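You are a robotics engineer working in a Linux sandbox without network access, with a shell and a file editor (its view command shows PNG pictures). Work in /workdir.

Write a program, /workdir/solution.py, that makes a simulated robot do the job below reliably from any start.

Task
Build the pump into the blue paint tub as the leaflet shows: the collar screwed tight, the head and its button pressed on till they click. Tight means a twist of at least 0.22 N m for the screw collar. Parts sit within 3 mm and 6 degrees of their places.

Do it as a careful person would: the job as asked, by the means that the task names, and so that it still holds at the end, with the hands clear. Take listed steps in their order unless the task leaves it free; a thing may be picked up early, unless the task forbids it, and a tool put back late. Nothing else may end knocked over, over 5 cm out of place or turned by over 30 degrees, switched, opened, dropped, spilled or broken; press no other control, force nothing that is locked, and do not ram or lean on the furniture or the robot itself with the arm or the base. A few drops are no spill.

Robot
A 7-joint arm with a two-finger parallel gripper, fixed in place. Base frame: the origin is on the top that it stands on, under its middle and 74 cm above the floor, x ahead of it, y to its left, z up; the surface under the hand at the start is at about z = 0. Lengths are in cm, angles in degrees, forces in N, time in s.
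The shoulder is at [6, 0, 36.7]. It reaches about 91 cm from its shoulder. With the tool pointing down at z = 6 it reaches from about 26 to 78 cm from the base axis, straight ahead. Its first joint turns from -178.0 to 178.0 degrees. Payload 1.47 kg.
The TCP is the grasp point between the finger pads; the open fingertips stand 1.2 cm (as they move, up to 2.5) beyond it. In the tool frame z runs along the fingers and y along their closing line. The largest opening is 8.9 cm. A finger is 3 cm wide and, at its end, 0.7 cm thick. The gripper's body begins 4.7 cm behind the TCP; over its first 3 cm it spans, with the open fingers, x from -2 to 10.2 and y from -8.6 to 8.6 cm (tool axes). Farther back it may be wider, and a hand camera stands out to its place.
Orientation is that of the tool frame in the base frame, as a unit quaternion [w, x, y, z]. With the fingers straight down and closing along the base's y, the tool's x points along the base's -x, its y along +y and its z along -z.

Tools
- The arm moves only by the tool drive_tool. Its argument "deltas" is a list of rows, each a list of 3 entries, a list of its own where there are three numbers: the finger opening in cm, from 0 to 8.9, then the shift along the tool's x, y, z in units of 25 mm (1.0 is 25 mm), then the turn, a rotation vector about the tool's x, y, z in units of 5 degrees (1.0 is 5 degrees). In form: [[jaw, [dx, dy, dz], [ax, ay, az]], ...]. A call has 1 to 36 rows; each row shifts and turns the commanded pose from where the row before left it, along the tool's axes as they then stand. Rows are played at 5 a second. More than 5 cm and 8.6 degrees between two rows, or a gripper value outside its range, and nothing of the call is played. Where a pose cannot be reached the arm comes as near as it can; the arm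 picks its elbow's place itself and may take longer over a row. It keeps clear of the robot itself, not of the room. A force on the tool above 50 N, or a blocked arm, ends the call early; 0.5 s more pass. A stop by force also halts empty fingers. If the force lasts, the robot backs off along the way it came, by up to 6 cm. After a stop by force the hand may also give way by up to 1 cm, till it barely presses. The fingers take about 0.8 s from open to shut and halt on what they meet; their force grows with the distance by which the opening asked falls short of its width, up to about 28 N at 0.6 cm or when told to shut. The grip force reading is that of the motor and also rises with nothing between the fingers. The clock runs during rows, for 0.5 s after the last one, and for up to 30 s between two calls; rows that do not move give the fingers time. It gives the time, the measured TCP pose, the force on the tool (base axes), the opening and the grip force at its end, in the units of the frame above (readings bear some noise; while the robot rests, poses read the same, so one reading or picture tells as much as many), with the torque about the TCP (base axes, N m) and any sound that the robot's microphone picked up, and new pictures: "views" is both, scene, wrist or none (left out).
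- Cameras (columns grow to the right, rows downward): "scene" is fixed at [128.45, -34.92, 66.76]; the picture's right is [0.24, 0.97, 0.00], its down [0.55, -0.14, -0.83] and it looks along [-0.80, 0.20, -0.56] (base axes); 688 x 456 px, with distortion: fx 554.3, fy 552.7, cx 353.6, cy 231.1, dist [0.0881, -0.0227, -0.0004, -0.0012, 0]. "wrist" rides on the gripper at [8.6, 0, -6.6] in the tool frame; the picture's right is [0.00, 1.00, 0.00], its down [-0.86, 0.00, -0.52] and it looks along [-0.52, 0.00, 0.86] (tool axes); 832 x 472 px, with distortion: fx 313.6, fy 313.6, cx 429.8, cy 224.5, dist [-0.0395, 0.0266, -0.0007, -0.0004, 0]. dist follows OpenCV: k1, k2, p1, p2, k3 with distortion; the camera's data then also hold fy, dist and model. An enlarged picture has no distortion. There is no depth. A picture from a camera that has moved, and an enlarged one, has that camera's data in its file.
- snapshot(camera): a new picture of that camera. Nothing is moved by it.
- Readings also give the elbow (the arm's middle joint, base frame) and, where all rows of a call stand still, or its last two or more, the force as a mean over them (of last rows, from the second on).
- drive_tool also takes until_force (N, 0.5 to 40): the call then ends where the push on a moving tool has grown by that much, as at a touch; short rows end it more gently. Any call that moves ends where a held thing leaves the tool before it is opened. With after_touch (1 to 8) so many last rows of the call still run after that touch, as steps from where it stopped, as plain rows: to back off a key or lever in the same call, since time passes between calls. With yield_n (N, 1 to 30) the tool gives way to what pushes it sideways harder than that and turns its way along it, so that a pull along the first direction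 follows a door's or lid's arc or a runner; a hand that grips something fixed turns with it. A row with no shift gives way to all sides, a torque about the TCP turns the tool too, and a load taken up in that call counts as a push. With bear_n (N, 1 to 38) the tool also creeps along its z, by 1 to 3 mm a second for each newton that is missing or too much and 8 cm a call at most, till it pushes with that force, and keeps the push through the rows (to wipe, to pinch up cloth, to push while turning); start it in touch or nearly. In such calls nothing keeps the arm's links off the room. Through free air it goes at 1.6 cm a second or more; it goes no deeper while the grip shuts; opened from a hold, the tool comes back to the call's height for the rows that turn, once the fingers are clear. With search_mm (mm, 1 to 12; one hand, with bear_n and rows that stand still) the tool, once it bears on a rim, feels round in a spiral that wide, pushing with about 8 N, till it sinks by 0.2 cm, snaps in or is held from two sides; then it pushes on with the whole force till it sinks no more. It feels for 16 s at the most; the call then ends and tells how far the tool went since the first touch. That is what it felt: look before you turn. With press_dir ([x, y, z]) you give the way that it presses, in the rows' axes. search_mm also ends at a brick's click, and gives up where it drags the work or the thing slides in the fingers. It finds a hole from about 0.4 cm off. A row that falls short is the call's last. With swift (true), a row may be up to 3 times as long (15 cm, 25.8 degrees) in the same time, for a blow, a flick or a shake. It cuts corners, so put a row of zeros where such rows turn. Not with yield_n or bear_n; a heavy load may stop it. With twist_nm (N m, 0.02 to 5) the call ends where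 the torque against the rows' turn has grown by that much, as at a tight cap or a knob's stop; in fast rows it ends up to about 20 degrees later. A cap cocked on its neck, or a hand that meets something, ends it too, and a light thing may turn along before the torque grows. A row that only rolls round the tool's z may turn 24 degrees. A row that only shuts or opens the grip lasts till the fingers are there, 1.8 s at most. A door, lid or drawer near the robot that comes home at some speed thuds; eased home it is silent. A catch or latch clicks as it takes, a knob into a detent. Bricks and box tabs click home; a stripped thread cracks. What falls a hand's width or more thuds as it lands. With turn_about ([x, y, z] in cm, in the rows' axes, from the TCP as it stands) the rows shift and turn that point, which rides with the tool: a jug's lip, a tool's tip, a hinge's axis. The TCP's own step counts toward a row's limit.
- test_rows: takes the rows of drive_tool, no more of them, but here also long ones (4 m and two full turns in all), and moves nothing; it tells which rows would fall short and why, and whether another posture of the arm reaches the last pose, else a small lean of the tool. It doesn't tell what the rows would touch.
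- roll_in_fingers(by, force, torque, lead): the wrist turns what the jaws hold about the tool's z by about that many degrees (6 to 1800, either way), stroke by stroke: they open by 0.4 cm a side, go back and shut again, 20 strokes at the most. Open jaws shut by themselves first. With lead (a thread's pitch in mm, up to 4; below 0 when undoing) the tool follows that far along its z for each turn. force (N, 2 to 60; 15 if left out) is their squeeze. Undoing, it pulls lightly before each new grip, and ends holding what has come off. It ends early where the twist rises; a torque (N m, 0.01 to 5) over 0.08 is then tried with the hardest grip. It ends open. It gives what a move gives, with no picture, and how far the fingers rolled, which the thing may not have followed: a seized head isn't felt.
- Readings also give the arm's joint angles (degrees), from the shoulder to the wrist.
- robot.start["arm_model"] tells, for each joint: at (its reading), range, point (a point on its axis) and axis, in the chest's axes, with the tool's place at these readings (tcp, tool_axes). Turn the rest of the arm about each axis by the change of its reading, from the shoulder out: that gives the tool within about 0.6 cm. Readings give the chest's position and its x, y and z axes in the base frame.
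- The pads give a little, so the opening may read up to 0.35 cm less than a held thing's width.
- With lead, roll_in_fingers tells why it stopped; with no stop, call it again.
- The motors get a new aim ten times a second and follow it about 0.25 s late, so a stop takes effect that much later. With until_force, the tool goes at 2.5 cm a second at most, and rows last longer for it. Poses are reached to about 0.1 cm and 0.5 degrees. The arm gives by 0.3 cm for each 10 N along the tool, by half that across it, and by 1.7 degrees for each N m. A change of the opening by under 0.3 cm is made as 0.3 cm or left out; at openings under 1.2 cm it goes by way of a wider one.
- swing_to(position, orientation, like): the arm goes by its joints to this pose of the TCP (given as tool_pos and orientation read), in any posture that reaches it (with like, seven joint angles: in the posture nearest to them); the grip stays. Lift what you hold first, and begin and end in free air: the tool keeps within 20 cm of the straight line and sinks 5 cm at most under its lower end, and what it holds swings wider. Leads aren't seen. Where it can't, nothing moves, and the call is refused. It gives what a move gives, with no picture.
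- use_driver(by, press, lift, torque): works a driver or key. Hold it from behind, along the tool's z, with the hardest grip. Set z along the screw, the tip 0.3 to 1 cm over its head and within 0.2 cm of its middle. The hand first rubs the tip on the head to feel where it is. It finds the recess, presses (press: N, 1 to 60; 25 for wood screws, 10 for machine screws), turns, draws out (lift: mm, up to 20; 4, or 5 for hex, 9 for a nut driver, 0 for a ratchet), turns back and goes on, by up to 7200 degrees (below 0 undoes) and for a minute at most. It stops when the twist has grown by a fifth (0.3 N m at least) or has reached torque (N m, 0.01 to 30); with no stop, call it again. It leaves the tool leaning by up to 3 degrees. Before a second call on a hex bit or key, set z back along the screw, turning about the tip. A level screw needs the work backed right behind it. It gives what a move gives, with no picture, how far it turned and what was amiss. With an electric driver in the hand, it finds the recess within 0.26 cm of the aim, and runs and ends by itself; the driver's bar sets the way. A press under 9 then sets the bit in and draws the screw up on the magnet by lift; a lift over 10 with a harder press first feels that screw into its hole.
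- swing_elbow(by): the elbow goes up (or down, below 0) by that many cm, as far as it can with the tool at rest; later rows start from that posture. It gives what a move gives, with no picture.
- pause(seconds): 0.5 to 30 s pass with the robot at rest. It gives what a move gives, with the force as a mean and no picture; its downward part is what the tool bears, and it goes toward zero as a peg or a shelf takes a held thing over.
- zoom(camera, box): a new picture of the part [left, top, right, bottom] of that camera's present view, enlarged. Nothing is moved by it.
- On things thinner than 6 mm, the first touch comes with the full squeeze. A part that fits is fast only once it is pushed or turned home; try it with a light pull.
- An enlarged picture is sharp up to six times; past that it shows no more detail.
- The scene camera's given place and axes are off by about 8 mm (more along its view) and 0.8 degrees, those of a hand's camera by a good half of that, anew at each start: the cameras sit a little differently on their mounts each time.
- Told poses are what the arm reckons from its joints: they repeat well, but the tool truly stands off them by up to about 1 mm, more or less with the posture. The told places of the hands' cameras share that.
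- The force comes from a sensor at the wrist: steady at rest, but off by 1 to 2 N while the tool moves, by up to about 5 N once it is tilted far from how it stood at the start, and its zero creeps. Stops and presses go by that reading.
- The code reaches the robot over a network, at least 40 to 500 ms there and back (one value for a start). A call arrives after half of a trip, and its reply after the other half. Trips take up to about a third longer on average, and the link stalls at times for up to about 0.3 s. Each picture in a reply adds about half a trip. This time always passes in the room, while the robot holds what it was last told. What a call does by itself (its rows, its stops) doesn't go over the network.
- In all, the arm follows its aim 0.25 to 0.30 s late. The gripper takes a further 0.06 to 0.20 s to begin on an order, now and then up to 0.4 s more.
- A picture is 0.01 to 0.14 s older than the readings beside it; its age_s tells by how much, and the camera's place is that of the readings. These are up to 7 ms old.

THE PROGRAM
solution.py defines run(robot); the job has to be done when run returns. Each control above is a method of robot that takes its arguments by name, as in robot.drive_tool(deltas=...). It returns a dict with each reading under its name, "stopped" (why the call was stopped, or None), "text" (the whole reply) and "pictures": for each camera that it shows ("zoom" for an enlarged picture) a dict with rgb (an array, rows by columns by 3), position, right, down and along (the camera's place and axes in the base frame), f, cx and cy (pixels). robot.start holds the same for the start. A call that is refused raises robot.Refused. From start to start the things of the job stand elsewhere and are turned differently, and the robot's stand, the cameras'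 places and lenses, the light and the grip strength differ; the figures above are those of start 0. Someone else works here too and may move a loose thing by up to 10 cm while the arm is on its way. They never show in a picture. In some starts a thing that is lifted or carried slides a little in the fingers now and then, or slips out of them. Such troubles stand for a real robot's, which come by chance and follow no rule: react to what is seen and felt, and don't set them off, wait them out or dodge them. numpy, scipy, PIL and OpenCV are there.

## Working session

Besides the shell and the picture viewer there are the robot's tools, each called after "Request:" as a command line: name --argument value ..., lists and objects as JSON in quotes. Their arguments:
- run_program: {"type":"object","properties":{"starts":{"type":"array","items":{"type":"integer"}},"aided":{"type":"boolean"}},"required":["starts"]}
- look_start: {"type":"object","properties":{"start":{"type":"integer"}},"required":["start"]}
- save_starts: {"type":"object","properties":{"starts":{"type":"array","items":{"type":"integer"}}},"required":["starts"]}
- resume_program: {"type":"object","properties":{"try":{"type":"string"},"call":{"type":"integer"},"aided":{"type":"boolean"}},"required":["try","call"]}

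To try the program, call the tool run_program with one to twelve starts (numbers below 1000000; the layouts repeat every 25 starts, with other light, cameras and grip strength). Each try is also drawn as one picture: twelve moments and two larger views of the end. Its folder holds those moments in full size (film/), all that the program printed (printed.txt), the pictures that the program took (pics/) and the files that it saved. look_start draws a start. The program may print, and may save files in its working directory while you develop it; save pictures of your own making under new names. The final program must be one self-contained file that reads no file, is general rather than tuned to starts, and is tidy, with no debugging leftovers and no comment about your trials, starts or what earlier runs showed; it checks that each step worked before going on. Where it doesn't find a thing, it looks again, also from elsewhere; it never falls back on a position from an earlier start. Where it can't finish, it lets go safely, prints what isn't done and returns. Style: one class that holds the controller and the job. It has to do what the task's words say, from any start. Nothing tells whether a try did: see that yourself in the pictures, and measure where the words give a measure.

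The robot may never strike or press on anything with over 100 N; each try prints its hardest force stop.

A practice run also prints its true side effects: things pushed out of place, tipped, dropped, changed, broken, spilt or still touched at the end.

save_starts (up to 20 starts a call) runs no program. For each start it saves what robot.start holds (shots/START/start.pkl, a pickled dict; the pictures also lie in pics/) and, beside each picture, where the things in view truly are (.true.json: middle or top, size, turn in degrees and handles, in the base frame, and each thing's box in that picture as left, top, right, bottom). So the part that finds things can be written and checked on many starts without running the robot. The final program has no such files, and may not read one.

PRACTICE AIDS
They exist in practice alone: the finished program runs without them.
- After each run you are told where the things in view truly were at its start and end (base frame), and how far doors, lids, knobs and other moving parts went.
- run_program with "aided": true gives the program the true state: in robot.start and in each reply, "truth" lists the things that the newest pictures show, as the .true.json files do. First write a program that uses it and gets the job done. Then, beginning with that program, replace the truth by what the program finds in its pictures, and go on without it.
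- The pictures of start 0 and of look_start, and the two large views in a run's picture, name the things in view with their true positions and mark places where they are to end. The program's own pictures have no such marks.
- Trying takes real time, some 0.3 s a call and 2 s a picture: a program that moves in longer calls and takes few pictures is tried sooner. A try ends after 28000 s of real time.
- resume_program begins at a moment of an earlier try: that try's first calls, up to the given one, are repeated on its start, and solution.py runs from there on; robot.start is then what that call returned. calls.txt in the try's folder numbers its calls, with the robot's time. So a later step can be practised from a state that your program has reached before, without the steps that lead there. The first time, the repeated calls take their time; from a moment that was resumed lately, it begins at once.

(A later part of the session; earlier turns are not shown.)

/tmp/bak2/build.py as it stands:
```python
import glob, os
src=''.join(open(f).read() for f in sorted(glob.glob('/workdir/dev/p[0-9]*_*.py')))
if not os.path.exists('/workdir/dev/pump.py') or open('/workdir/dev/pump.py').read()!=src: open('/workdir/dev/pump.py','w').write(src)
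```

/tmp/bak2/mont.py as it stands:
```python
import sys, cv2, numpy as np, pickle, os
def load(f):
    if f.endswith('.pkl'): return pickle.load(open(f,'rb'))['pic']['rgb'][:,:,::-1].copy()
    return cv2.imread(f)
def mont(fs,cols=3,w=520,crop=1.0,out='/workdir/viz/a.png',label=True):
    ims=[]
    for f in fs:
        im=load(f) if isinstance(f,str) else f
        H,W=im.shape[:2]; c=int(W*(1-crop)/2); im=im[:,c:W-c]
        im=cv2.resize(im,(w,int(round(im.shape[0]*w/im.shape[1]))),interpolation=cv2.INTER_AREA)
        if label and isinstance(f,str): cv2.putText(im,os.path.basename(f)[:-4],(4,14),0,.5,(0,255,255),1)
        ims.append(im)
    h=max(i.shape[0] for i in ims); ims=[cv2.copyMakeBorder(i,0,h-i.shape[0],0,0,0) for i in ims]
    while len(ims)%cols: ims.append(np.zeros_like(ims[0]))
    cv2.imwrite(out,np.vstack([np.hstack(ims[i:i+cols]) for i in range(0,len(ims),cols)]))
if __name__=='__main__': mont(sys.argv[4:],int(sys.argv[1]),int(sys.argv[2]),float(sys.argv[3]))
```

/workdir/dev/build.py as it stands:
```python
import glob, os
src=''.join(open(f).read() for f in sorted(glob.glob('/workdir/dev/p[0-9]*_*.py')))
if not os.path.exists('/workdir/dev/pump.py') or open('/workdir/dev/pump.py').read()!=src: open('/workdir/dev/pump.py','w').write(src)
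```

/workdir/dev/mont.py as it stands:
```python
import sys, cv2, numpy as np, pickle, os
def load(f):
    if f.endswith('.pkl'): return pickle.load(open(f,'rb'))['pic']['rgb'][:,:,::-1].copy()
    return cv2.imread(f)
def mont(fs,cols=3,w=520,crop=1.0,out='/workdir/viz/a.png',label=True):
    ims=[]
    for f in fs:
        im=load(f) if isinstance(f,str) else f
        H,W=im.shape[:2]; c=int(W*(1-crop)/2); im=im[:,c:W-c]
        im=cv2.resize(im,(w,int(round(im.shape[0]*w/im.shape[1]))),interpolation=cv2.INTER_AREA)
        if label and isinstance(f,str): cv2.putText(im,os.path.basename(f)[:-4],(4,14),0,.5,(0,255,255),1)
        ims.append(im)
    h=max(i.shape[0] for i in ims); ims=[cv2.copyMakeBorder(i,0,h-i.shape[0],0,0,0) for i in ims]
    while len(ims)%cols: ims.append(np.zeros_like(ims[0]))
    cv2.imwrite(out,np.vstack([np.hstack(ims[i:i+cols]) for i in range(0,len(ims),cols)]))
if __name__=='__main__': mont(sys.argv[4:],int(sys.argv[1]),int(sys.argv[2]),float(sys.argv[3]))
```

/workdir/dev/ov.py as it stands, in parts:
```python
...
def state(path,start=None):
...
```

Request:
run_program --starts '[54,56,58,61,62,64]' --aided true

```text
start 54: the program ran to its end; ended at 851 s after 613 calls; force stops 0; side effects: none; picture: runs/025_start54/film.png
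truly, at the start (base frame, cm): blue paint tub middle [42.3, 31.6, 7.5], turned -7.0 degrees; pump barrel middle [29.7, 32.1, 1.5], turned -178.0 degrees; valve ball middle [12.5, 30.1, 0.7], turned 166.0 degrees; pump spring middle [53.2, 21.8, 2.0], turned 41.0 degrees; pump piston middle [29.5, 15.4, 4.3], turned -104.0 degrees; guide bush middle [43.7, 19.8, 1.0], turned -93.0 degrees; lock sleeve middle [76.1, 23.4, 1.3], turned 138.0 degrees; screw collar middle [10.6, 36.0, 1.5], turned -159.0 degrees; pump head middle [70.1, 34.2, 5.6], turned 93.0 degrees; blue button middle [33.0, 43.0, 0.9], turned -143.0 degrees; well rack middle [23.0, 31.0, 2.4], turned 0.0 degrees; leaflet middle [43.0, 57.7, 13.3], turned 0.0 degrees
truly, at the end (base frame, cm): blue paint tub middle [42.3, 31.6, 7.5], turned -8.0 degrees; lock sleeve middle [42.3, 31.5, 17.9], turned 92.0 degrees; screw collar middle [42.3, 31.6, 15.1], turned -108.0 degrees; pump head middle [42.0, 28.4, 21.3], turned -7.0 degrees; blue button middle [42.4, 31.5, 23.4], turned 172.0 degrees; well rack middle [23.0, 31.0, 2.4], turned 0.0 degrees; leaflet middle [43.0, 57.7, 13.3], turned 0.0 degrees
[147|217|281|v18] setback: the spring is not between the fingers as it should be
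[612|851|1284|v65] DONE

start 56: the program ran to its end; ended at 947 s after 601 calls; force stops 0; side effects: none; picture: runs/025_start56/film.png
truly, at the start (base frame, cm): blue paint tub middle [53.6, 15.9, 7.5], turned 153.0 degrees; pump barrel middle [46.9, 40.1, 1.5], turned 69.0 degrees; valve ball middle [38.7, 3.0, 0.7], turned -45.0 degrees; pump spring middle [57.2, 32.9, 2.0], turned -49.0 degrees; pump piston middle [21.5, 39.8, 4.3], turned -50.0 degrees; guide bush middle [39.7, 31.2, 1.0], turned -39.0 degrees; lock sleeve middle [65.4, 2.7, 1.3], turned 118.0 degrees; screw collar middle [9.8, 24.4, 1.5], turned -160.0 degrees; pump head middle [78.3, 37.5, 5.6], turned 71.0 degrees; blue button middle [35.7, 14.7, 0.9], turned 94.0 degrees; well rack middle [28.0, 31.0, 2.4], turned 0.0 degrees; leaflet middle [44.6, 57.3, 13.3], turned 0.0 degrees
truly, at the end (base frame, cm): blue paint tub middle [53.6, 15.9, 7.5], turned 147.0 degrees; lock sleeve middle [53.7, 15.9, 17.9], turned 85.0 degrees; screw collar middle [53.6, 15.9, 15.1], turned 64.0 degrees; pump head middle [55.3, 18.5, 21.3], turned 147.0 degrees; blue button middle [53.6, 15.9, 23.4], turned 51.0 degrees; peg rack middle [72.7, 30.9, 2.7], turned -19.0 degrees; well rack middle [28.0, 31.0, 2.4], turned 0.0 degrees; leaflet middle [44.6, 57.3, 13.3], turned 0.0 degrees
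[507|818|1147|v56] setback: the button is not between the fingers as it should be
[601|946|1360|v64] DONE

start 58: the program ran to its end; ended at 830 s after 578 calls; force stops 0; side effects: none; picture: runs/025_start58/film.png
truly, at the start (base frame, cm): blue paint tub middle [57.1, -16.8, 7.5], turned 38.0 degrees; pump barrel middle [37.3, -5.3, 2.3], turned -10.0 degrees; valve ball middle [27.6, 3.1, 0.7], turned -41.0 degrees; pump spring middle [70.3, -25.2, 2.8], turned 26.0 degrees; pump piston middle [35.0, 16.6, 4.3], turned 88.0 degrees; guide bush middle [73.2, -36.5, 1.0], turned -25.0 degrees; lock sleeve middle [61.1, -5.1, 1.3], turned 73.0 degrees; screw collar middle [40.9, -14.7, 1.5], turned -37.0 degrees; pump head middle [76.2, -23.2, 5.6], turned 47.0 degrees; blue button middle [54.2, -0.6, 0.9], turned 57.0 degrees; well rack middle [41.7, 2.1, 2.4], turned -45.0 degrees; peg rack middle [68.4, -26.8, 2.7], turned -43.0 degrees
truly, at the end (base frame, cm): blue paint tub middle [57.2, -16.8, 7.5], turned 32.0 degrees; lock sleeve middle [57.3, -16.7, 17.9], turned -89.0 degrees; screw collar middle [57.2, -16.8, 15.1], turned 112.0 degrees; pump head middle [58.9, -19.4, 21.4], turned 32.0 degrees; blue button middle [57.3, -16.7, 23.4], turned -17.0 degrees; leaflet middle [75.5, 4.7, 13.3], turned -43.0 degrees; peg rack middle [68.4, -26.8, 2.7], turned -43.0 degrees; well rack middle [41.7, 2.1, 2.4], turned -45.0 degrees
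[578|830|1275|v61] DONE

start 61: the program ran to its end; ended at 1036 s after 634 calls; force stops 0; side effects: none; picture: runs/025_start61/film.png
truly, at the start (base frame, cm): blue paint tub middle [62.2, -8.8, 7.5], turned 44.0 degrees; pump barrel middle [28.0, 6.3, 1.5], turned -27.0 degrees; valve ball middle [47.0, 27.7, 0.7], turned 27.0 degrees; pump spring middle [56.8, -23.6, 2.0], turned -52.0 degrees; pump piston middle [32.4, -13.6, 4.3], turned -92.0 degrees; guide bush middle [72.7, -40.2, 1.0], turned -64.0 degrees; lock sleeve middle [47.5, -9.9, 1.3], turned -15.0 degrees; screw collar middle [45.5, 1.5, 1.5], turned 54.0 degrees; pump head middle [76.3, -25.2, 5.6], turned 34.0 degrees; blue button middle [42.1, 21.7, 0.9], turned -35.0 degrees; well rack middle [38.2, 5.7, 2.4], turned -45.0 degrees; leaflet middle [70.1, 10.9, 13.3], turned -45.0 degrees
truly, at the end (base frame, cm): blue paint tub middle [62.1, -8.9, 7.5], turned 43.0 degrees; lock sleeve middle [62.1, -8.9, 17.9], turned -46.0 degrees; screw collar middle [62.1, -8.9, 15.1], turned 154.0 degrees; pump head middle [64.2, -11.1, 21.4], turned 42.0 degrees; blue button middle [62.1, -8.8, 23.4], turned 163.0 degrees; peg rack middle [67.7, -27.1, 2.7], turned -57.0 degrees; leaflet middle [70.1, 10.9, 13.3], turned -45.0 degrees
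[509|848|1159|v57] setback: the button is not between the fingers as it should be
[633|1036|1455|v66] DONE

start 62: the program ran to its end; ended at 777 s after 590 calls; force stops 0; side effects: none; picture: runs/025_start62/film.png
truly, at the start (base frame, cm): blue paint tub middle [57.8, -6.6, 7.5], turned 137.0 degrees; pump barrel middle [36.4, -8.9, 1.5], turned -21.0 degrees; valve ball middle [27.0, 4.5, 0.7], turned 54.0 degrees; pump spring middle [40.5, -34.3, 2.0], turned -152.0 degrees; pump piston middle [46.1, 0.5, 4.3], turned -133.0 degrees; guide bush middle [78.9, -28.0, 1.0], turned 165.0 degrees; lock sleeve middle [82.4, -21.4, 1.3], turned -22.0 degrees; screw collar middle [45.2, -16.4, 1.5], turned -127.0 degrees; pump head middle [73.4, -15.7, 5.6], turned 49.0 degrees; blue button middle [24.3, -4.9, 0.9], turned 30.0 degrees; well rack middle [38.2, 5.7, 2.4], turned -45.0 degrees
truly, at the end (base frame, cm): blue paint tub middle [57.8, -6.5, 7.5], turned 131.0 degrees; lock sleeve middle [57.9, -6.4, 17.9], turned -97.0 degrees; screw collar middle [57.8, -6.5, 15.1], turned -22.0 degrees; pump head middle [60.2, -4.4, 21.3], turned 130.0 degrees; blue button middle [57.8, -6.4, 23.4], turned 134.0 degrees; leaflet middle [78.4, 2.6, 13.3], turned -45.0 degrees; well rack middle [38.2, 5.7, 2.4], turned -45.0 degrees; peg rack middle [65.8, -19.7, 2.7], turned -40.0 degrees
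[588|777|1179|v62] DONE

start 64: the program ran to its end; ended at 869 s after 605 calls; force stops 0; side effects: none; picture: runs/025_start64/film.png
truly, at the start (base frame, cm): blue paint tub middle [37.8, 16.4, 7.5], turned 61.0 degrees; pump barrel middle [55.0, 25.1, 1.5], turned -149.0 degrees; valve ball middle [30.3, 30.3, 0.7], turned 177.0 degrees; pump spring middle [73.3, 17.5, 2.0], turned 169.0 degrees; pump piston middle [50.4, 11.3, 4.3], turned 90.0 degrees; guide bush middle [44.7, 32.9, 1.0], turned 26.0 degrees; lock sleeve middle [43.3, 2.7, 1.3], turned -13.0 degrees; screw collar middle [13.1, 31.8, 1.5], turned -58.0 degrees; pump head middle [69.6, 26.7, 5.6], turned 85.0 degrees; blue button middle [38.8, 30.6, 0.9], turned 18.0 degrees
truly, at the end (base frame, cm): blue paint tub middle [37.8, 16.4, 7.5], turned 57.0 degrees; lock sleeve middle [37.8, 16.6, 17.9], turned -42.0 degrees; screw collar middle [37.8, 16.4, 15.1], turned 10.0 degrees; pump head middle [40.4, 14.8, 21.4], turned 56.0 degrees; blue button middle [37.8, 16.6, 23.4], turned -47.0 degrees; well rack middle [23.0, 21.0, 2.4], turned 0.0 degrees; leaflet middle [43.0, 47.7, 13.3], turned 0.0 degrees
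[604|869|1302|v65] DONE
```

```bash
cd /workdir; for d in runs/025_*; do echo == $d; grep -nE -B2 -A3 '!! set' $d/log.txt | cut -c1-220;  grep -nE 'MOVED|REFUSED|NOWAY|STOPPED|NOT SEATED|REGRASP|spout' $d/log.txt | cut -c1-200; done
```

```text
== runs/025_start54
33-   plan spring direct  lean 0 [0.   0.   4.11] 0.7s
34-[138|205|273|v17] pick spring sup 0.79 d 0.05 err [ 0.18 -0.1   0.05] lean 0/0 tool lean 0
35:[147|217|281|v18] !! setback: the spring is not between the fingers as it should be
36-[149|222|284|v18] == spring
37-   stack ['scene'] [-0.05 -0.05] 0.79 err [0.17 0.   0.08] lea
38-[156|229|297|v19] locate spring 1.16 ['0.74@0', '0.67@89', '0.62@95'] [48.25 15.83  0.03] err [0.15 0.03 0.03] lean 0/0
11:   REFUSED swing_to it found no way there; nothing moved [ 55.  12.   3. 132.  -6.  40. -28.] [ 71.  21.  -0. 107. -64. 104. 142.] [41. 32. 37.]
91:   STOPPED roll_in_fingers the twist at the wrist rose to the torque asked for [42.38, 31.58, 16.89] [0.6, -1.1, 0.5]
137:[612|851|1284|v64] spout sup 0.87 off -1.3 err [ 0.13 -0.03  0.2 ] lean 1/0 yaw 0.0
== runs/025_start56
117-   plan button direct  lean 0 [0.   0.   3.28] 0.3s
118-[498|804|1139|v55] pick button sup 0.91 d 0.04 err [ 0.05 -0.08  0.01] lean 0/0 tool lean 0
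119:[507|818|1147|v56] !! setback: the button is not between the fingers as it should be
120-[509|823|1150|v56] == button
121-   stack ['scene'] [-0.01  0.  ] 0.79 err [0.01 0.01 0.11] lea
122-[516|832|1160|v57] locate button 1.17 ['0.78@0', '0.42@180'] [27.51 11.96 -0.02] err [ 0.01 -0.04 -0.07] lean 0/0
85:   STOPPED roll_in_fingers the twist at the wrist rose to the torque asked for [53.54, 15.91, 16.97] [-0.2, -0.3, 0.0]
136:[601|946|1360|v63] spout sup 0.87 off 0.1 err [ 0.11 -0.01  0.22] lean 2/1 yaw 0.2
== runs/025_start58
85:   STOPPED roll_in_fingers the twist at the wrist rose to the torque asked for [57.12, -16.76, 16.74] [-0.5, -0.2, -0.4]
130:[578|830|1275|v60] spout sup 0.87 off -0.7 err [ 0.07  0.14 -0.04] lean 1/0 yaw 0.7
== runs/025_start61
120-   plan button direct  lean 0 [0.   0.   3.28] 0.3s
121-[500|835|1152|v56] pick button sup 0.94 d 0.06 err [-0.05 -0.11 -0.09] lean 0/0 tool lean 0
122:[509|848|1159|v57] !! setback: the button is not between the fingers as it should be
123-[511|854|1162|v57] == button
124-   stack ['scene'] [-0.    0.01] 0.68 err [ 0.02 -0.06 -0.03] 
125-[518|864|1177|v58] locate button 1.26 ['0.84@0', '0.51@180'] [47.74 28.16 -0.01] err [-0.06 -0.04 -0.06] lean 0/0
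12:   REFUSED swing_to it found no way there; nothing moved [ -9.  16.  -2. 136.  31.  64.   5.] [ -37.   35.    0.  102.   89.  102. -147.] [ 62. -11.  36.]
86:   STOPPED roll_in_fingers the twist at the wrist rose to the torque asked for [62.17, -8.86, 16.89] [0.0, 0.4, 0.1]
139:[608|992|1411|v64] spout sup 0.81 off 3.7 err [-0.07 -0.01 -0.05] lean 1/0 yaw 0.8
142:[633|1036|1455|v65] spout sup 0.87 off -0.2 err [-0.03 -0.11 -0.02] lean 1/0 yaw 0.7
== runs/025_start62
2:   REFUSED swing_to it found no way there; nothing moved [-58.  -6.   2.  82.   8.  99. -52.] [ -93.  -51.   -0.  118.   17.  119. -106.] [ 12. -14.  56.]
3:   REFUSED swing_to it found no way there; nothing moved [-71. -29.  -2. 100.  11. 108. -78.] [ -93.  -51.   -0.  118.   17.  119. -106.] [ 12. -14.  56.]
87:   STOPPED roll_in_fingers the twist at the wrist rose to the torque asked for [57.88, -6.61, 16.82] [0.0, 0.6, 0.1]
132:[588|777|1179|v61] spout sup 0.77 off -0.0 err [ 0.2  -0.1  -0.05] lean 1/0 yaw 0.3
== runs/025_start64
10:   REFUSED swing_to it found no way there; nothing moved [ 33.  37.   2. 108. -26.  40. -66.] [ 63. -11.   0. 132. -52. 105. 149.] [36. 13. 42.]
84:   STOPPED roll_in_fingers the twist at the wrist rose to the torque asked for [37.78, 16.43, 16.75] [0.1, 0.0, 0.4]
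112:   NOT SEATED 19.6
114:   NOT SEATED 20.1
134:[581|835|1271|v63] spout sup 0.87 off 11.0 err [ 0.05 -0.06  0.  ] lean 1/0 yaw 1.3
137:[604|869|1302|v64] spout sup 0.87 off -0.4 err [ 0.04  0.01 -0.08] lean 1/1 yaw 1.4
```

```bash
cd /workdir && sed -n 98,138p runs/025_start64/log.txt | cut -c1-330; echo; sed -n 104,118p runs/025_start61/log.txt | cut -c1-330
```

```text
[421|639|877|v45] seated sleeve 0.88/0.97 [-0.19  0.04 16.48] err [-0.15 -0.05 -0.12] lean 1/0
[421|639|878|v46] == head
   stack ['scene'] [-0.02 -0.02] 0.41 err [ 0.11  0.11 -0.02] 
[430|650|888|v47] label -33.0 err 0.0
[436|659|899|v47] locate head 1.33 ['0.90@2', '0.30@6', '0.25@177'] [66.39 26.87  3.92] err [ 0.   -0.06 -0.02] lean 2/3 yaw 1.1
   plan head direct  lean 0 [0.   0.   3.42] 0.5s
[440|667|905|v49] pick head sup 0.88 d 0.06 err [ 0.03 -0.12 -0.  ] lean 3/3 yaw 1.0 tool lean 3
   stack ['scene'] [-0.02 -0.02] 0.42 err [ 0.11  0.1  -0.02] 
   stack ['wrist', 'scene'] [0.03 0.01] 0.63 err [ 0.16  0.13 -0.02] 
[456|686|937|v50] held head sup ['0.51', '0.20'] err [ 0.34  0.48 -0.04] lean 1/2 yaw 12.9 slid [-0.1   0.08  0.21] [ 0.7 -1.4 -1.8] | piston err [ 0.09 -0.1  -0.  ] lean 0/0
 24.11/3 24.07/5 24.01/6 23.98/8 23.94/9 23.93/10 23.60/6   entry [0. 0.] z 20.08 [-0.9 -0.3  6.3] None
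 23.58/10 23.55/11 23.55/11 23.51/15 23.51/16 23.46/19 23.45/19 23.43/21 23.40/22 23.36/24   heard snap drive_tool
 22.95/18   lowered z 19.43 want 20.10 [-1.1 -0.6 18.3] None
[487|729|1081|v51] seated head 0.59/0.86 [-0.31  0.06 19.43] err [ 0.29  0.54 -0.26] lean 2/2 yaw 13.1
   NOT SEATED 19.6
[489|729|1083|v52] seated head 0.61/0.86 [-0.26  0.04 19.47] err [ 0.33  0.52 -0.2 ] lean 2/2 yaw 13.0
   NOT SEATED 20.1
   stack ['scene'] [-0.14 -0.13] 0.46 err [ 0.02 -0.   -0.02] 
[495|734|1089|v53] seated head 0.60/0.98 [-0.19  0.04 19.55] err [ 0.39  0.49 -0.14] lean 2/2 yaw 12.8
[497|734|1091|v54] seated head 0.60/0.98 [-0.19  0.04 19.54] err [ 0.39  0.5  -0.14] lean 2/2 yaw 12.8
[497|734|1092|v55] == button
   stack ['scene'] [-0.02 -0.02] 0.47 err [ 0.14  0.11 -0.02] 
[504|742|1100|v56] locate button 1.33 ['0.85@0', '0.46@180'] [38.78 30.49  0.01] err [-0.02 -0.11 -0.04] lean 0/0
   plan button direct  lean 0 [0.   0.   3.28] 0.2s
[509|749|1105|v58] pick button sup 0.85 d 0.06 err [ 0.04 -0.11 -0.05] lean 0/0 tool lean 0
   stack ['scene'] [-0.01 -0.02] 0.45 err [ 0.15  0.11 -0.02] 
   stack ['wrist', 'scene'] [-0.02 -0.02] 0.67 err [ 0.14  0.11 -0.02] 
[525|768|1123|v59] held button sup ['0.79', '0.46'] err [-0.02 -0.13 -0.03] lean 0/0 slid [0.   0.13 0.  ] [ 0. -0. -0.] | head err [ 0.37  0.48 -0.14] lean 2/2 yaw 12.8
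   entry [0. 0.] z 22.74 [-0.1  0.2  0.3] stop
   lowered z 22.74 want 22.63 [-0.1  0.2  0.3] stop
   stack ['wrist', 'scene'] [-0.1  -0.05] 0.30 err [ 0.04  0.06 -0.02] 
[539|782|1145|v61] seated button 0.94/0.96 [-0.21  0.07 22.61] err [-0.06 -0.02 -0.14] lean 0/1
 26.86/3 26.82/5 26.82/8 26.81/10 26.83/12 26.82/13 26.80/15 26.79/17 26.78/18 26.77/20 26.75/22 26.71/23 26.68/25 26.68/27   heard snap drive_tool
 26.64/29[568|819|1254|v62] seated button 0.87/0.94 [-0.11 -0.01 22.55] err [ 0.02 -0.11  0.  ] lean 1/0
   stack ['scene'] [-0.02 -0.02] 0.46 err [ 0.12  0.09 -0.02] 
[578|831|1265|v63] label -32.8 err 0.2
[581|835|1271|v63] spout sup 0.87 off 11.0 err [ 0.05 -0.06  0.  ] lean 1/0 yaw 1.3
   stack ['scene'] [-0.01 -0.01] 0.51 err [ 0.13  0.1  -0.02] 
[601|864|1297|v64] label -33.0 err 0.0
[604|869|1302|v64] spout sup 0.87 off -0.4 err [ 0.04  0.01 -0.08] lean 1/1 yaw 1.4
[604|869|1302|v65] !! DONE

[425|719|883|v46] locate head 1.36 ['0.91@3', '0.33@9', '0.20@179'] [ 74.45 -22.58   3.85] err [-0.06 -0.07 -0.1 ] lean 3/3 yaw -0.2
   plan head direct  lean 10 [-0.05  0.    3.65] 0.5s
[429|729|890|v48] pick head sup 0.89 d 0.04 err [-0.09 -0.08 -0.09] lean 3/3 yaw -0.0 tool lean 7
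   stack ['scene'] [0.01 0.02] 0.79 err [ 0.02 -0.03 -0.03] 
   stack ['wrist', 'scene'] [ 0.02 -0.04] 0.80 err [ 0.03 -0.09 -0.03] 
[448|755|931|v49] held head sup ['0.48', '0.25'] err [ 0.16  0.13 -0.09] lean 3/2 yaw 4.3 slid [-0.09  0.12 -0.04] [ 0.8  2.9 -1.4] | piston err [ 0.03 -0.2  -0.02] lean 0/0
   stack ['wrist', 'scene'] [-0.    0.02] 0.83 err [ 0.02 -0.07 -0.03] 
[453|764|962|v50] held head sup ['0.50', '0.20'] err [ 0.09  0.06 -0.07] lean 0/1 yaw 4.7 slid [-0. -0. -0.] [-0. -0. -0.] | piston err [ 0.03 -0.19 -0.02] lean 0/0
 24.28/4 24.22/5   entry [0. 0.] z 20.39 [-1.   0.9  5.3] None
 24.19/7 23.89/4 23.88/6 23.86/7 23.84/8 23.80/10 23.78/11 23.75/12 23.76/13 23.73/15 23.68/16 23.65/17 23.63/19   heard snap drive_tool
 23.23/15   lowered z 19.39 want 20.10 [-0.7  0.7 14.7] None
[486|814|1133|v51] seated head 0.81/0.85 [ 0.   -0.   19.64] err [ 0.22 -0.02  0.02] lean 3/3 yaw 4.4
[488|814|1135|v52] seated head 0.80/0.85 [ 0.    0.   19.63] err [ 0.23 -0.01  0.02] lean 2/3 yaw 4.6
[488|814|1135|v53] == button
   stack ['scene'] [-0.    0.01] 0.68 err [ 0.02 -0.06 -0.03] 
```

```bash
cd /workdir && ls runs/025_start64/v049* runs/025_start64/v05[0-4]* ; python dev/mont.py 2 800 1 runs/025_start64/v049_held_head_0.jpg runs/025_start64/v049_held_head_1.jpg runs/025_start64/v050_seat_head_0.jpg runs/025_start64/v050_seat_head_1.jpg 2>&1 || true
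```

```text
runs/025_start64/v049_pick_head.pkl
runs/025_start64/v049_pick_head_0.jpg
runs/025_start64/v050_held_head.pkl
runs/025_start64/v050_held_head_0.jpg
runs/025_start64/v050_held_head_1.jpg
runs/025_start64/v051_seat_head.pkl
runs/025_start64/v051_seat_head_0.jpg
runs/025_start64/v051_seat_head_1.jpg
runs/025_start64/v052_seat_head.pkl
runs/025_start64/v052_seat_head_0.jpg
runs/025_start64/v052_seat_head_1.jpg
runs/025_start64/v053_seat_head.pkl
runs/025_start64/v053_seat_head_0.jpg
runs/025_start64/v053_seat_head_1.jpg
runs/025_start64/v054_seat_head.pkl
runs/025_start64/v054_seat_head_0.jpg
runs/025_start64/v054_seat_head_1.jpg
[ WARN:0@0.010] global loadsave.cpp:275 findDecoder imread_('runs/025_start64/v049_held_head_0.jpg'): can't open/read file: check file path/integrity
Traceback (most recent call last):
  File "/workdir/dev/mont.py", line 16, in <module>
    if __name__=='__main__': mont(sys.argv[4:],int(sys.argv[1]),int(sys.argv[2]),float(sys.argv[3]))
                             ~~~~^^^^^^^^^^^^^^^^^^^^^^^^^^^^^^^^^^^^^^^^^^^^^^^^^^^^^^^^^^^^^^^^^^^
  File "/workdir/dev/mont.py", line 9, in mont
    H,W=im.shape[:2]; c=int(W*(1-crop)/2); im=im[:,c:W-c]
        ^^^^^^^^
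AttributeError: 'NoneType' object has no attribute 'shape'
```

```bash
cd /workdir && python dev/mont.py 2 800 1 runs/025_start64/v050_held_head_0.jpg runs/025_start64/v050_held_head_1.jpg runs/025_start64/v051_seat_head_0.jpg runs/025_start64/v051_seat_head_1.jpg; grep -h 'held head' runs/0{17,19,25}_*/log.txt | cut -c1-170
```

```text
[429|629|960|v49] held head sup ['0.83', '0.72'] err [ 0.14 -0.05  0.02] lean 0/0 yaw -0.2 slid [-0.04  0.04 -0.09] [ 0.2 -0.6  0.5] | piston err [ 0.23  0.01 -0.07] lean
[480|802|1191|v54] held head sup ['0.61', '0.70'] err [0.13 0.25 0.01] lean 1/1 yaw -0.4 slid [-0.26 -0.08  0.11] [-0.1 -0.   0.6] | piston err [ 0.13  0.15 -0.02] lean 2
[452|738|1135|v55] held head sup ['0.80', '0.65'] err [-0.02  0.06 -0.01] lean 2/2 yaw -0.1 slid [ 0.01  0.02 -0.07] [-0.7  1.8 -0.4] | piston err [ 0.08  0.04 -0.19] lea
[500|722|1153|v57] held head sup ['0.81', '0.34'] err [-0.07  0.08  0.08] lean 1/1 yaw 1.0 slid [-0.01  0.01 -0.05] [ 0.2  0.4 -0. ] | piston err [0.03 0.02 0.08] lean 2/
[524|933|1370|v64] held head sup ['0.79', '0.71'] err [ 0.   -0.01  0.06] lean 1/1 yaw -0.2 slid [-0.01 -0.01  0.  ] [-0.4 -0.9  0.9] | piston err [-0.06 -0.01  0.01] lea
[493|705|1081|v63] held head sup ['0.79', '0.81'] err [0.02 0.01 0.13] lean 1/1 yaw -0.6 slid [ 0.08 -0.11 -0.1 ] [-0.5  1.4 -0.3] | piston err [-0.03  0.02  0.03] lean 0
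[433|635|1006|v52] held head sup ['0.72', '0.83'] err [-0.08 -0.11  0.04] lean 0/1 yaw -0.2 slid [-0.07 -0.07 -0.02] [0.  0.3 0.1] | piston err [-0.04 -0.09  0.  ] lean 1
[550|855|1161|v57] held head sup ['0.73', '0.73'] err [-0.04 -0.04 -0.01] lean 2/1 yaw 0.4 slid [-0.01  0.08  0.06] [0.3 1.8 0.6] | piston err [-0.02 -0.07 -0.14] lean 0/
[438|756|938|v53] held head sup ['0.76', '0.77'] err [0.01 0.08 0.06] lean 0/0 yaw -0.0 slid [-0.26 -0.03  0.04] [0.2 0.2 0.1] | piston err [ 0.03  0.12 -0.03] lean 1/0
[432|596|839|v50] held head sup ['0.81', '0.85'] err [ 0.09 -0.01  0.13] lean 1/2 yaw -0.6 slid [-0.17 -0.12 -0.07] [-1.   0.8  0.1] | piston err [ 0.09 -0.07  0.03] lean
[451|657|937|v52] held head sup ['0.76', '0.82'] err [-0.12  0.01 -0.04] lean 1/1 yaw -0.2 slid [ 0.05 -0.04  0.01] [-0.5  0.6  0.1] | piston err [ 0.01 -0.05 -0.06] lean
[450|788|994|v52] held head sup ['0.81', '0.92'] err [-0.08 -0.02  0.04] lean 1/2 yaw 0.1 slid [ 0.   -0.16  0.12] [ 0.5 -1.5 -1.9] | piston err [-0.03 -0.01 -0.04] lean 
[491|710|1008|v50] held head sup ['0.79', '0.79'] err [ 0.03 -0.02 -0.09] lean 2/2 yaw -0.2 slid [-0.04  0.07  0.03] [-0.2  1.8  1.3] | piston err [ 0.12 -0.04 -0.12] lea
[484|700|917|v54] held head sup ['0.75', '0.75'] err [ 0.13 -0.04  0.04] lean 0/1 yaw -0.6 slid [ 0.   -0.01 -0.01] [0.1 0.3 0.7] | piston err [ 0.19 -0.04 -0.02] lean 1/
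[451|741|951|v49] held head sup ['0.75', '0.66'] err [0.05 0.01 0.19] lean 1/1 yaw 0.6 slid [-0.    0.12  0.  ] [-0. -0.  0.] | piston err [0.16 0.06 0.06] lean 0/0
[449|670|894|v50] held head sup ['0.79', '0.58'] err [-0.02  0.07 -0.07] lean 0/1 yaw 0.7 slid [-0.   -0.03 -0.  ] [-0.  0.  0.] | piston err [0.05 0.1  0.02] lean 0/0
[448|755|931|v49] held head sup ['0.48', '0.25'] err [ 0.16  0.13 -0.09] lean 3/2 yaw 4.3 slid [-0.09  0.12 -0.04] [ 0.8  2.9 -1.4] | piston err [ 0.03 -0.2  -0.02] lean 
[453|764|962|v50] held head sup ['0.50', '0.20'] err [ 0.09  0.06 -0.07] lean 0/1 yaw 4.7 slid [-0. -0. -0.] [-0. -0. -0.] | piston err [ 0.03 -0.19 -0.02] lean 0/0
[474|649|904|v51] held head sup ['0.75', '0.81'] err [ 0.1  -0.07 -0.17] lean 0/0 yaw 0.3 slid [-0.09  0.1   0.05] [-0.   0.4  0.1] | piston err [ 0.16 -0.23 -0.17] lean 
[456|686|937|v50] held head sup ['0.51', '0.20'] err [ 0.34  0.48 -0.04] lean 1/2 yaw 12.9 slid [-0.1   0.08  0.21] [ 0.7 -1.4 -1.8] | piston err [ 0.09 -0.1  -0.  ] lean
```

View /workdir/viz/a.png

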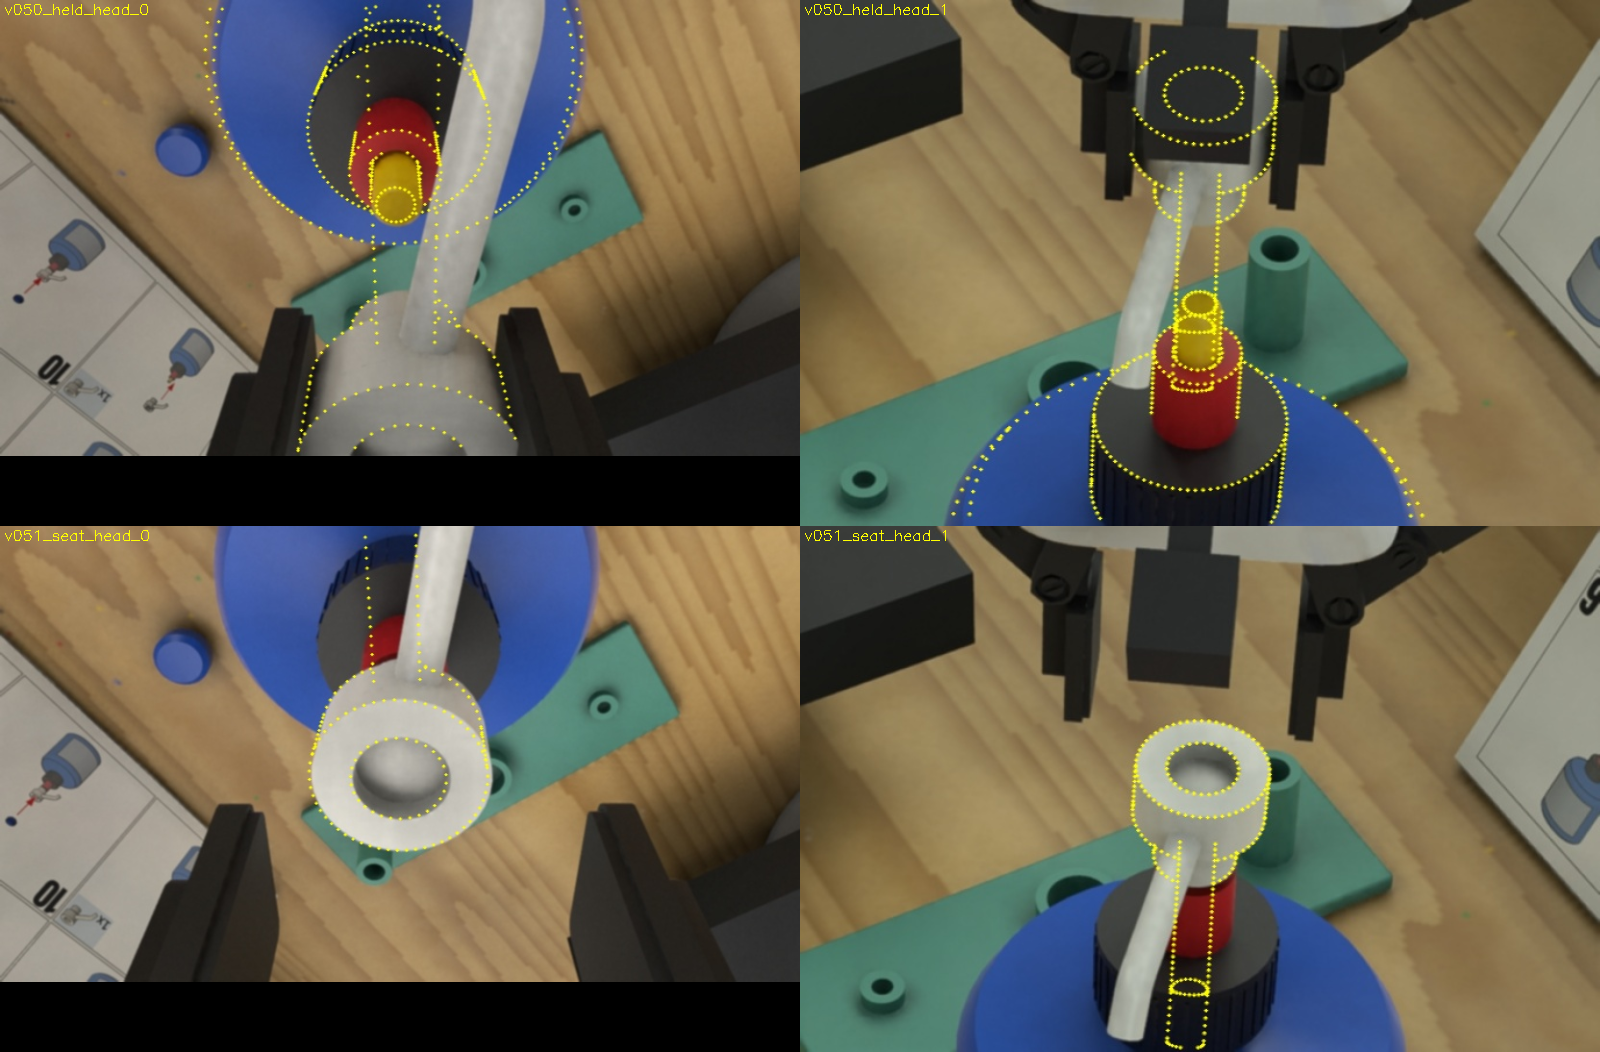

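```bash
cd /workdir && grep -nE 'head' runs/021_start{37,39}/log.txt runs/018_*/log.txt | grep -E 'locate|DROP|plan|setback' | cut -c1-210 | head -70; ls runs/021_start39/*head* runs/021_start37/*head* | grep -E 'loc_|plan_' | grep pkl
```

```text
runs/021_start37/log.txt:174:[681|1055|1278|v84] locate head 1.32 ['0.90@3', '0.30@8', '0.24@88'] [ 70.97 -13.61   3.95] err [ 0.03 -0.01  0.  ] lean 3/3 yaw 0.4
runs/021_start37/log.txt:175:   plan head direct  lean 0 [0.   0.   3.42] 0.5s
runs/021_start37/log.txt:177:[696|1080|1301|v87] FORCED DROP head 25 [ 72. -14.  11.]
runs/021_start37/log.txt:178:[699|1084|1305|v87] !! setback: the head slipped in the fingers or out of them
runs/021_start37/log.txt:182:[719|1113|1334|v88] locate head 1.32 ['0.84@180', '0.64@180', '0.42@1'] [ 84.21 -25.52   3.66] err [ 0.02 -0.03  0.06] lean 180/180 yaw -0.1
runs/021_start37/log.txt:183:   plan head direct  NONE 0.0s
runs/021_start37/log.txt:184:   plan head REGRASP  NONE 0.2s
runs/021_start37/log.txt:185:   plan head direct cramped NONE 0.0s
runs/021_start37/log.txt:186:   plan head REGRASP cramped lean 140 [-0.27 -0.16 -0.14] 5.4s
runs/021_start37/log.txt:188:[750|1176|1407|v91] locate head 1.31 ['0.77@180', '0.44@3', '0.35@83'] [37.08 36.33  3.68] err [0.04 0.08 0.09] lean 180/180 yaw -0.5
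runs/021_start37/log.txt:189:   plan head direct  NONE 0.0s
runs/021_start37/log.txt:190:   plan head REGRASP  lean 170 [ 0.63 -0.17  0.85] 5.3s
runs/021_start37/log.txt:193:[801|1260|1495|v94] locate head 0.47 ['0.25@94', '0.24@2', '0.17@3'] [30.64 58.83  2.06] err [ 29.05 115.61  74.72] lean 94/90 yaw -40.7
runs/021_start37/log.txt:195:[847|1338|1571|v95] !! setback: the head was not found
runs/021_start37/log.txt:200:[921|1457|1673|v96] !! setback: the head was not found
runs/021_start37/log.txt:205:[998|1585|1791|v97] !! setback: the head was not found
runs/021_start37/log.txt:210:[1075|1714|1907|v98] !! setback: the head was not found
runs/021_start37/log.txt:215:[1149|1840|2022|v99] !! setback: the head was not found
runs/021_start37/log.txt:220:[1226|1973|2147|v100] !! setback: the head was not found
runs/021_start39/log.txt:185:[708|988|1224|v94] locate head 1.34 ['0.85@3', '0.27@7', '0.18@178'] [66.41 26.11  4.02] err [0.03 0.03 0.06] lean 3/3 yaw -0.1
runs/021_start39/log.txt:186:   plan head direct  lean 0 [0.   0.   3.42] 0.6s
runs/021_start39/log.txt:188:[723|1010|1242|v97] FORCED DROP head 25 [68. 26. 12.]
runs/021_start39/log.txt:189:[726|1014|1245|v97] !! setback: the head slipped in the fingers or out of them
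runs/021_start39/log.txt:193:[744|1035|1268|v98] locate head 1.25 ['0.78@180', '0.38@3', '0.32@85'] [73.38 32.78  3.7 ] err [0.1  0.06 0.1 ] lean 180/180 yaw -0.3
runs/021_start39/log.txt:194:   plan head direct  NONE 0.0s
runs/021_start39/log.txt:195:   plan head REGRASP  lean 150 [-0.01  0.    0.67] 4.9s
runs/021_start39/log.txt:198:[773|1081|1320|v101] locate head 1.06 ['0.72@90', '0.34@173', '0.32@8'] [54.53 -9.65  2.03] err [0.05 0.06 0.11] lean 90/90 yaw -89.6
runs/021_start39/log.txt:199:   plan head direct  NONE 0.0s
runs/021_start39/log.txt:200:   plan head REGRASP  NONE 0.0s
runs/021_start39/log.txt:201:   plan head direct cramped NONE 0.0s
runs/021_start39/log.txt:202:   plan head REGRASP cramped NONE 0.0s
runs/021_start39/log.txt:203:[773|1081|1320|v103] !! setback: the head can't be gripped where it lies
runs/021_start39/log.txt:207:[787|1100|1342|v104] locate head 1.10 ['0.87@90', '0.23@7', '0.23@174'] [54.52 -9.69  1.95] err [0.02 0.05 0.09] lean 90/90 yaw -90.0
runs/021_start39/log.txt:208:   plan head direct  NONE 0.0s
runs/021_start39/log.txt:209:   plan head REGRASP  NONE 0.0s
runs/021_start39/log.txt:210:   plan head direct cramped NONE 0.0s
runs/021_start39/log.txt:211:   plan head REGRASP cramped NONE 0.0s
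runs/021_start39/log.txt:212:[787|1100|1342|v106] !! setback: the head can't be gripped where it lies
runs/021_start39/log.txt:216:[802|1119|1363|v107] locate head 1.10 ['0.88@90', '0.25@170', '0.21@5'] [54.51 -9.68  1.96] err [0.01 0.05 0.1 ] lean 90/90 yaw -89.9
runs/021_start39/log.txt:217:   plan head direct  NONE 0.0s
runs/021_start39/log.txt:218:   plan head REGRASP  NONE 0.0s
runs/021_start39/log.txt:219:   plan head direct cramped NONE 0.0s
runs/021_start39/log.txt:220:   plan head REGRASP cramped NONE 0.0s
runs/021_start39/log.txt:221:[802|1119|1364|v109] !! setback: the head can't be gripped where it lies
runs/021_start39/log.txt:225:[817|1138|1385|v110] locate head 1.09 ['0.87@90', '0.31@7', '0.22@174'] [54.52 -9.67  1.95] err [0.03 0.07 0.09] lean 90/90 yaw -90.0
runs/021_start39/log.txt:226:   plan head direct  NONE 0.0s
runs/021_start39/log.txt:227:   plan head REGRASP  NONE 0.0s
runs/021_start39/log.txt:228:   plan head direct cramped NONE 0.0s
runs/021_start39/log.txt:229:   plan head REGRASP cramped NONE 0.0s
runs/021_start39/log.txt:230:[817|1138|1385|v112] !! setback: the head can't be gripped where it lies
runs/021_start39/log.txt:234:[832|1156|1407|v113] locate head 1.14 ['0.87@90', '0.67@90', '0.19@9'] [54.52 -9.7   1.99] err [0.02 0.04 0.12] lean 90/90 yaw -90.0
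runs/021_start39/log.txt:235:   plan head direct  NONE 0.0s
runs/021_start39/log.txt:236:   plan head REGRASP  NONE 0.0s
runs/021_start39/log.txt:237:   plan head direct cramped NONE 0.0s
runs/021_start39/log.txt:238:   plan head REGRASP cramped NONE 0.0s
runs/021_start39/log.txt:239:[832|1156|1407|v115] !! setback: the head can't be gripped where it lies
runs/021_start39/log.txt:243:[847|1175|1429|v116] locate head 1.13 ['0.87@90', '0.22@173', '0.18@2'] [54.51 -9.67  1.93] err [0.02 0.06 0.07] lean 90/90 yaw -89.9
runs/021_start39/log.txt:244:   plan head direct  NONE 0.0s
runs/021_start39/log.txt:245:   plan head REGRASP  NONE 0.0s
runs/021_start39/log.txt:246:   plan head direct cramped NONE 0.0s
runs/021_start39/log.txt:247:   plan head REGRASP cramped NONE 0.0s
runs/021_start39/log.txt:248:[847|1175|1429|v118] !! setback: the head can't be gripped where it lies
runs/021_start37/v084_loc_head.pkl
runs/021_start37/v085_plan_head.pkl
runs/021_start37/v088_loc_head.pkl
runs/021_start37/v089_plan_head.pkl
runs/021_start37/v091_loc_head.pkl
runs/021_start37/v092_plan_head.pkl
runs/021_start37/v094_loc_head.pkl
runs/021_start39/v094_loc_head.pkl
runs/021_start39/v095_plan_head.pkl
runs/021_start39/v098_loc_head.pkl
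runs/021_start39/v099_plan_head.pkl
runs/021_start39/v101_loc_head.pkl
runs/021_start39/v102_plan_head.pkl
runs/021_start39/v104_loc_head.pkl
runs/021_start39/v105_plan_head.pkl
runs/021_start39/v107_loc_head.pkl
runs/021_start39/v108_plan_head.pkl
runs/021_start39/v110_loc_head.pkl
runs/021_start39/v111_plan_head.pkl
runs/021_start39/v113_loc_head.pkl
runs/021_start39/v114_plan_head.pkl
runs/021_start39/v116_loc_head.pkl
runs/021_start39/v117_plan_head.pkl
```

```bash
cd /workdir && python dev/mont.py 2 700 1 runs/021_start39/v098_loc_head_0.jpg runs/021_start39/v101_loc_head_0.jpg runs/021_start39/v104_loc_head_0.jpg runs/021_start37/v088_loc_head_0.jpg; cd dev; OMP_NUM_THREADS=1 python - <<'E'
from ov import *
for f in ('021_start39/v102_plan_head','021_start39/v105_plan_head','021_start39/v099_plan_head'):
    b,V,T=state('/workdir/runs/'+f+'.pkl'); print(b.things['head'], T['head'])
E
```

```text
[[-0.86  0.17 -0.48 54.53]
 [ 0.47 -0.09 -0.88 -9.65]
 [-0.2  -0.98 -0.    2.03]
 [ 0.    0.    0.    1.  ]] {'name': 'pump head', 'centre': [50.9, -9.8, 1.3], 'size': [3.8, 10.1, 3.6], 'yaw': -29.0, 'tilt': 90, 'foot_top_z': [-1.4, 4.1]}
[[-0.86  0.16 -0.48 54.52]
 [ 0.48 -0.09 -0.87 -9.69]
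 [-0.18 -0.98 -0.    1.95]
 [ 0.    0.    0.    1.  ]] {'name': 'pump head', 'centre': [50.9, -9.8, 1.3], 'size': [3.8, 10.1, 3.6], 'yaw': -29.0, 'tilt': 90, 'foot_top_z': [-1.4, 4.1]}
[[ 0.64 -0.77  0.   73.38]
 [-0.77 -0.64  0.01 32.78]
 [-0.   -0.01 -1.    3.7 ]
 [ 0.    0.    0.    1.  ]] {'name': 'pump head', 'centre': [75.3, 30.3, 1.8], 'size': [3.8, 10.1, 3.6], 'yaw': -140.0, 'tilt': 180, 'foot_top_z': [0.0, 3.6]}
```

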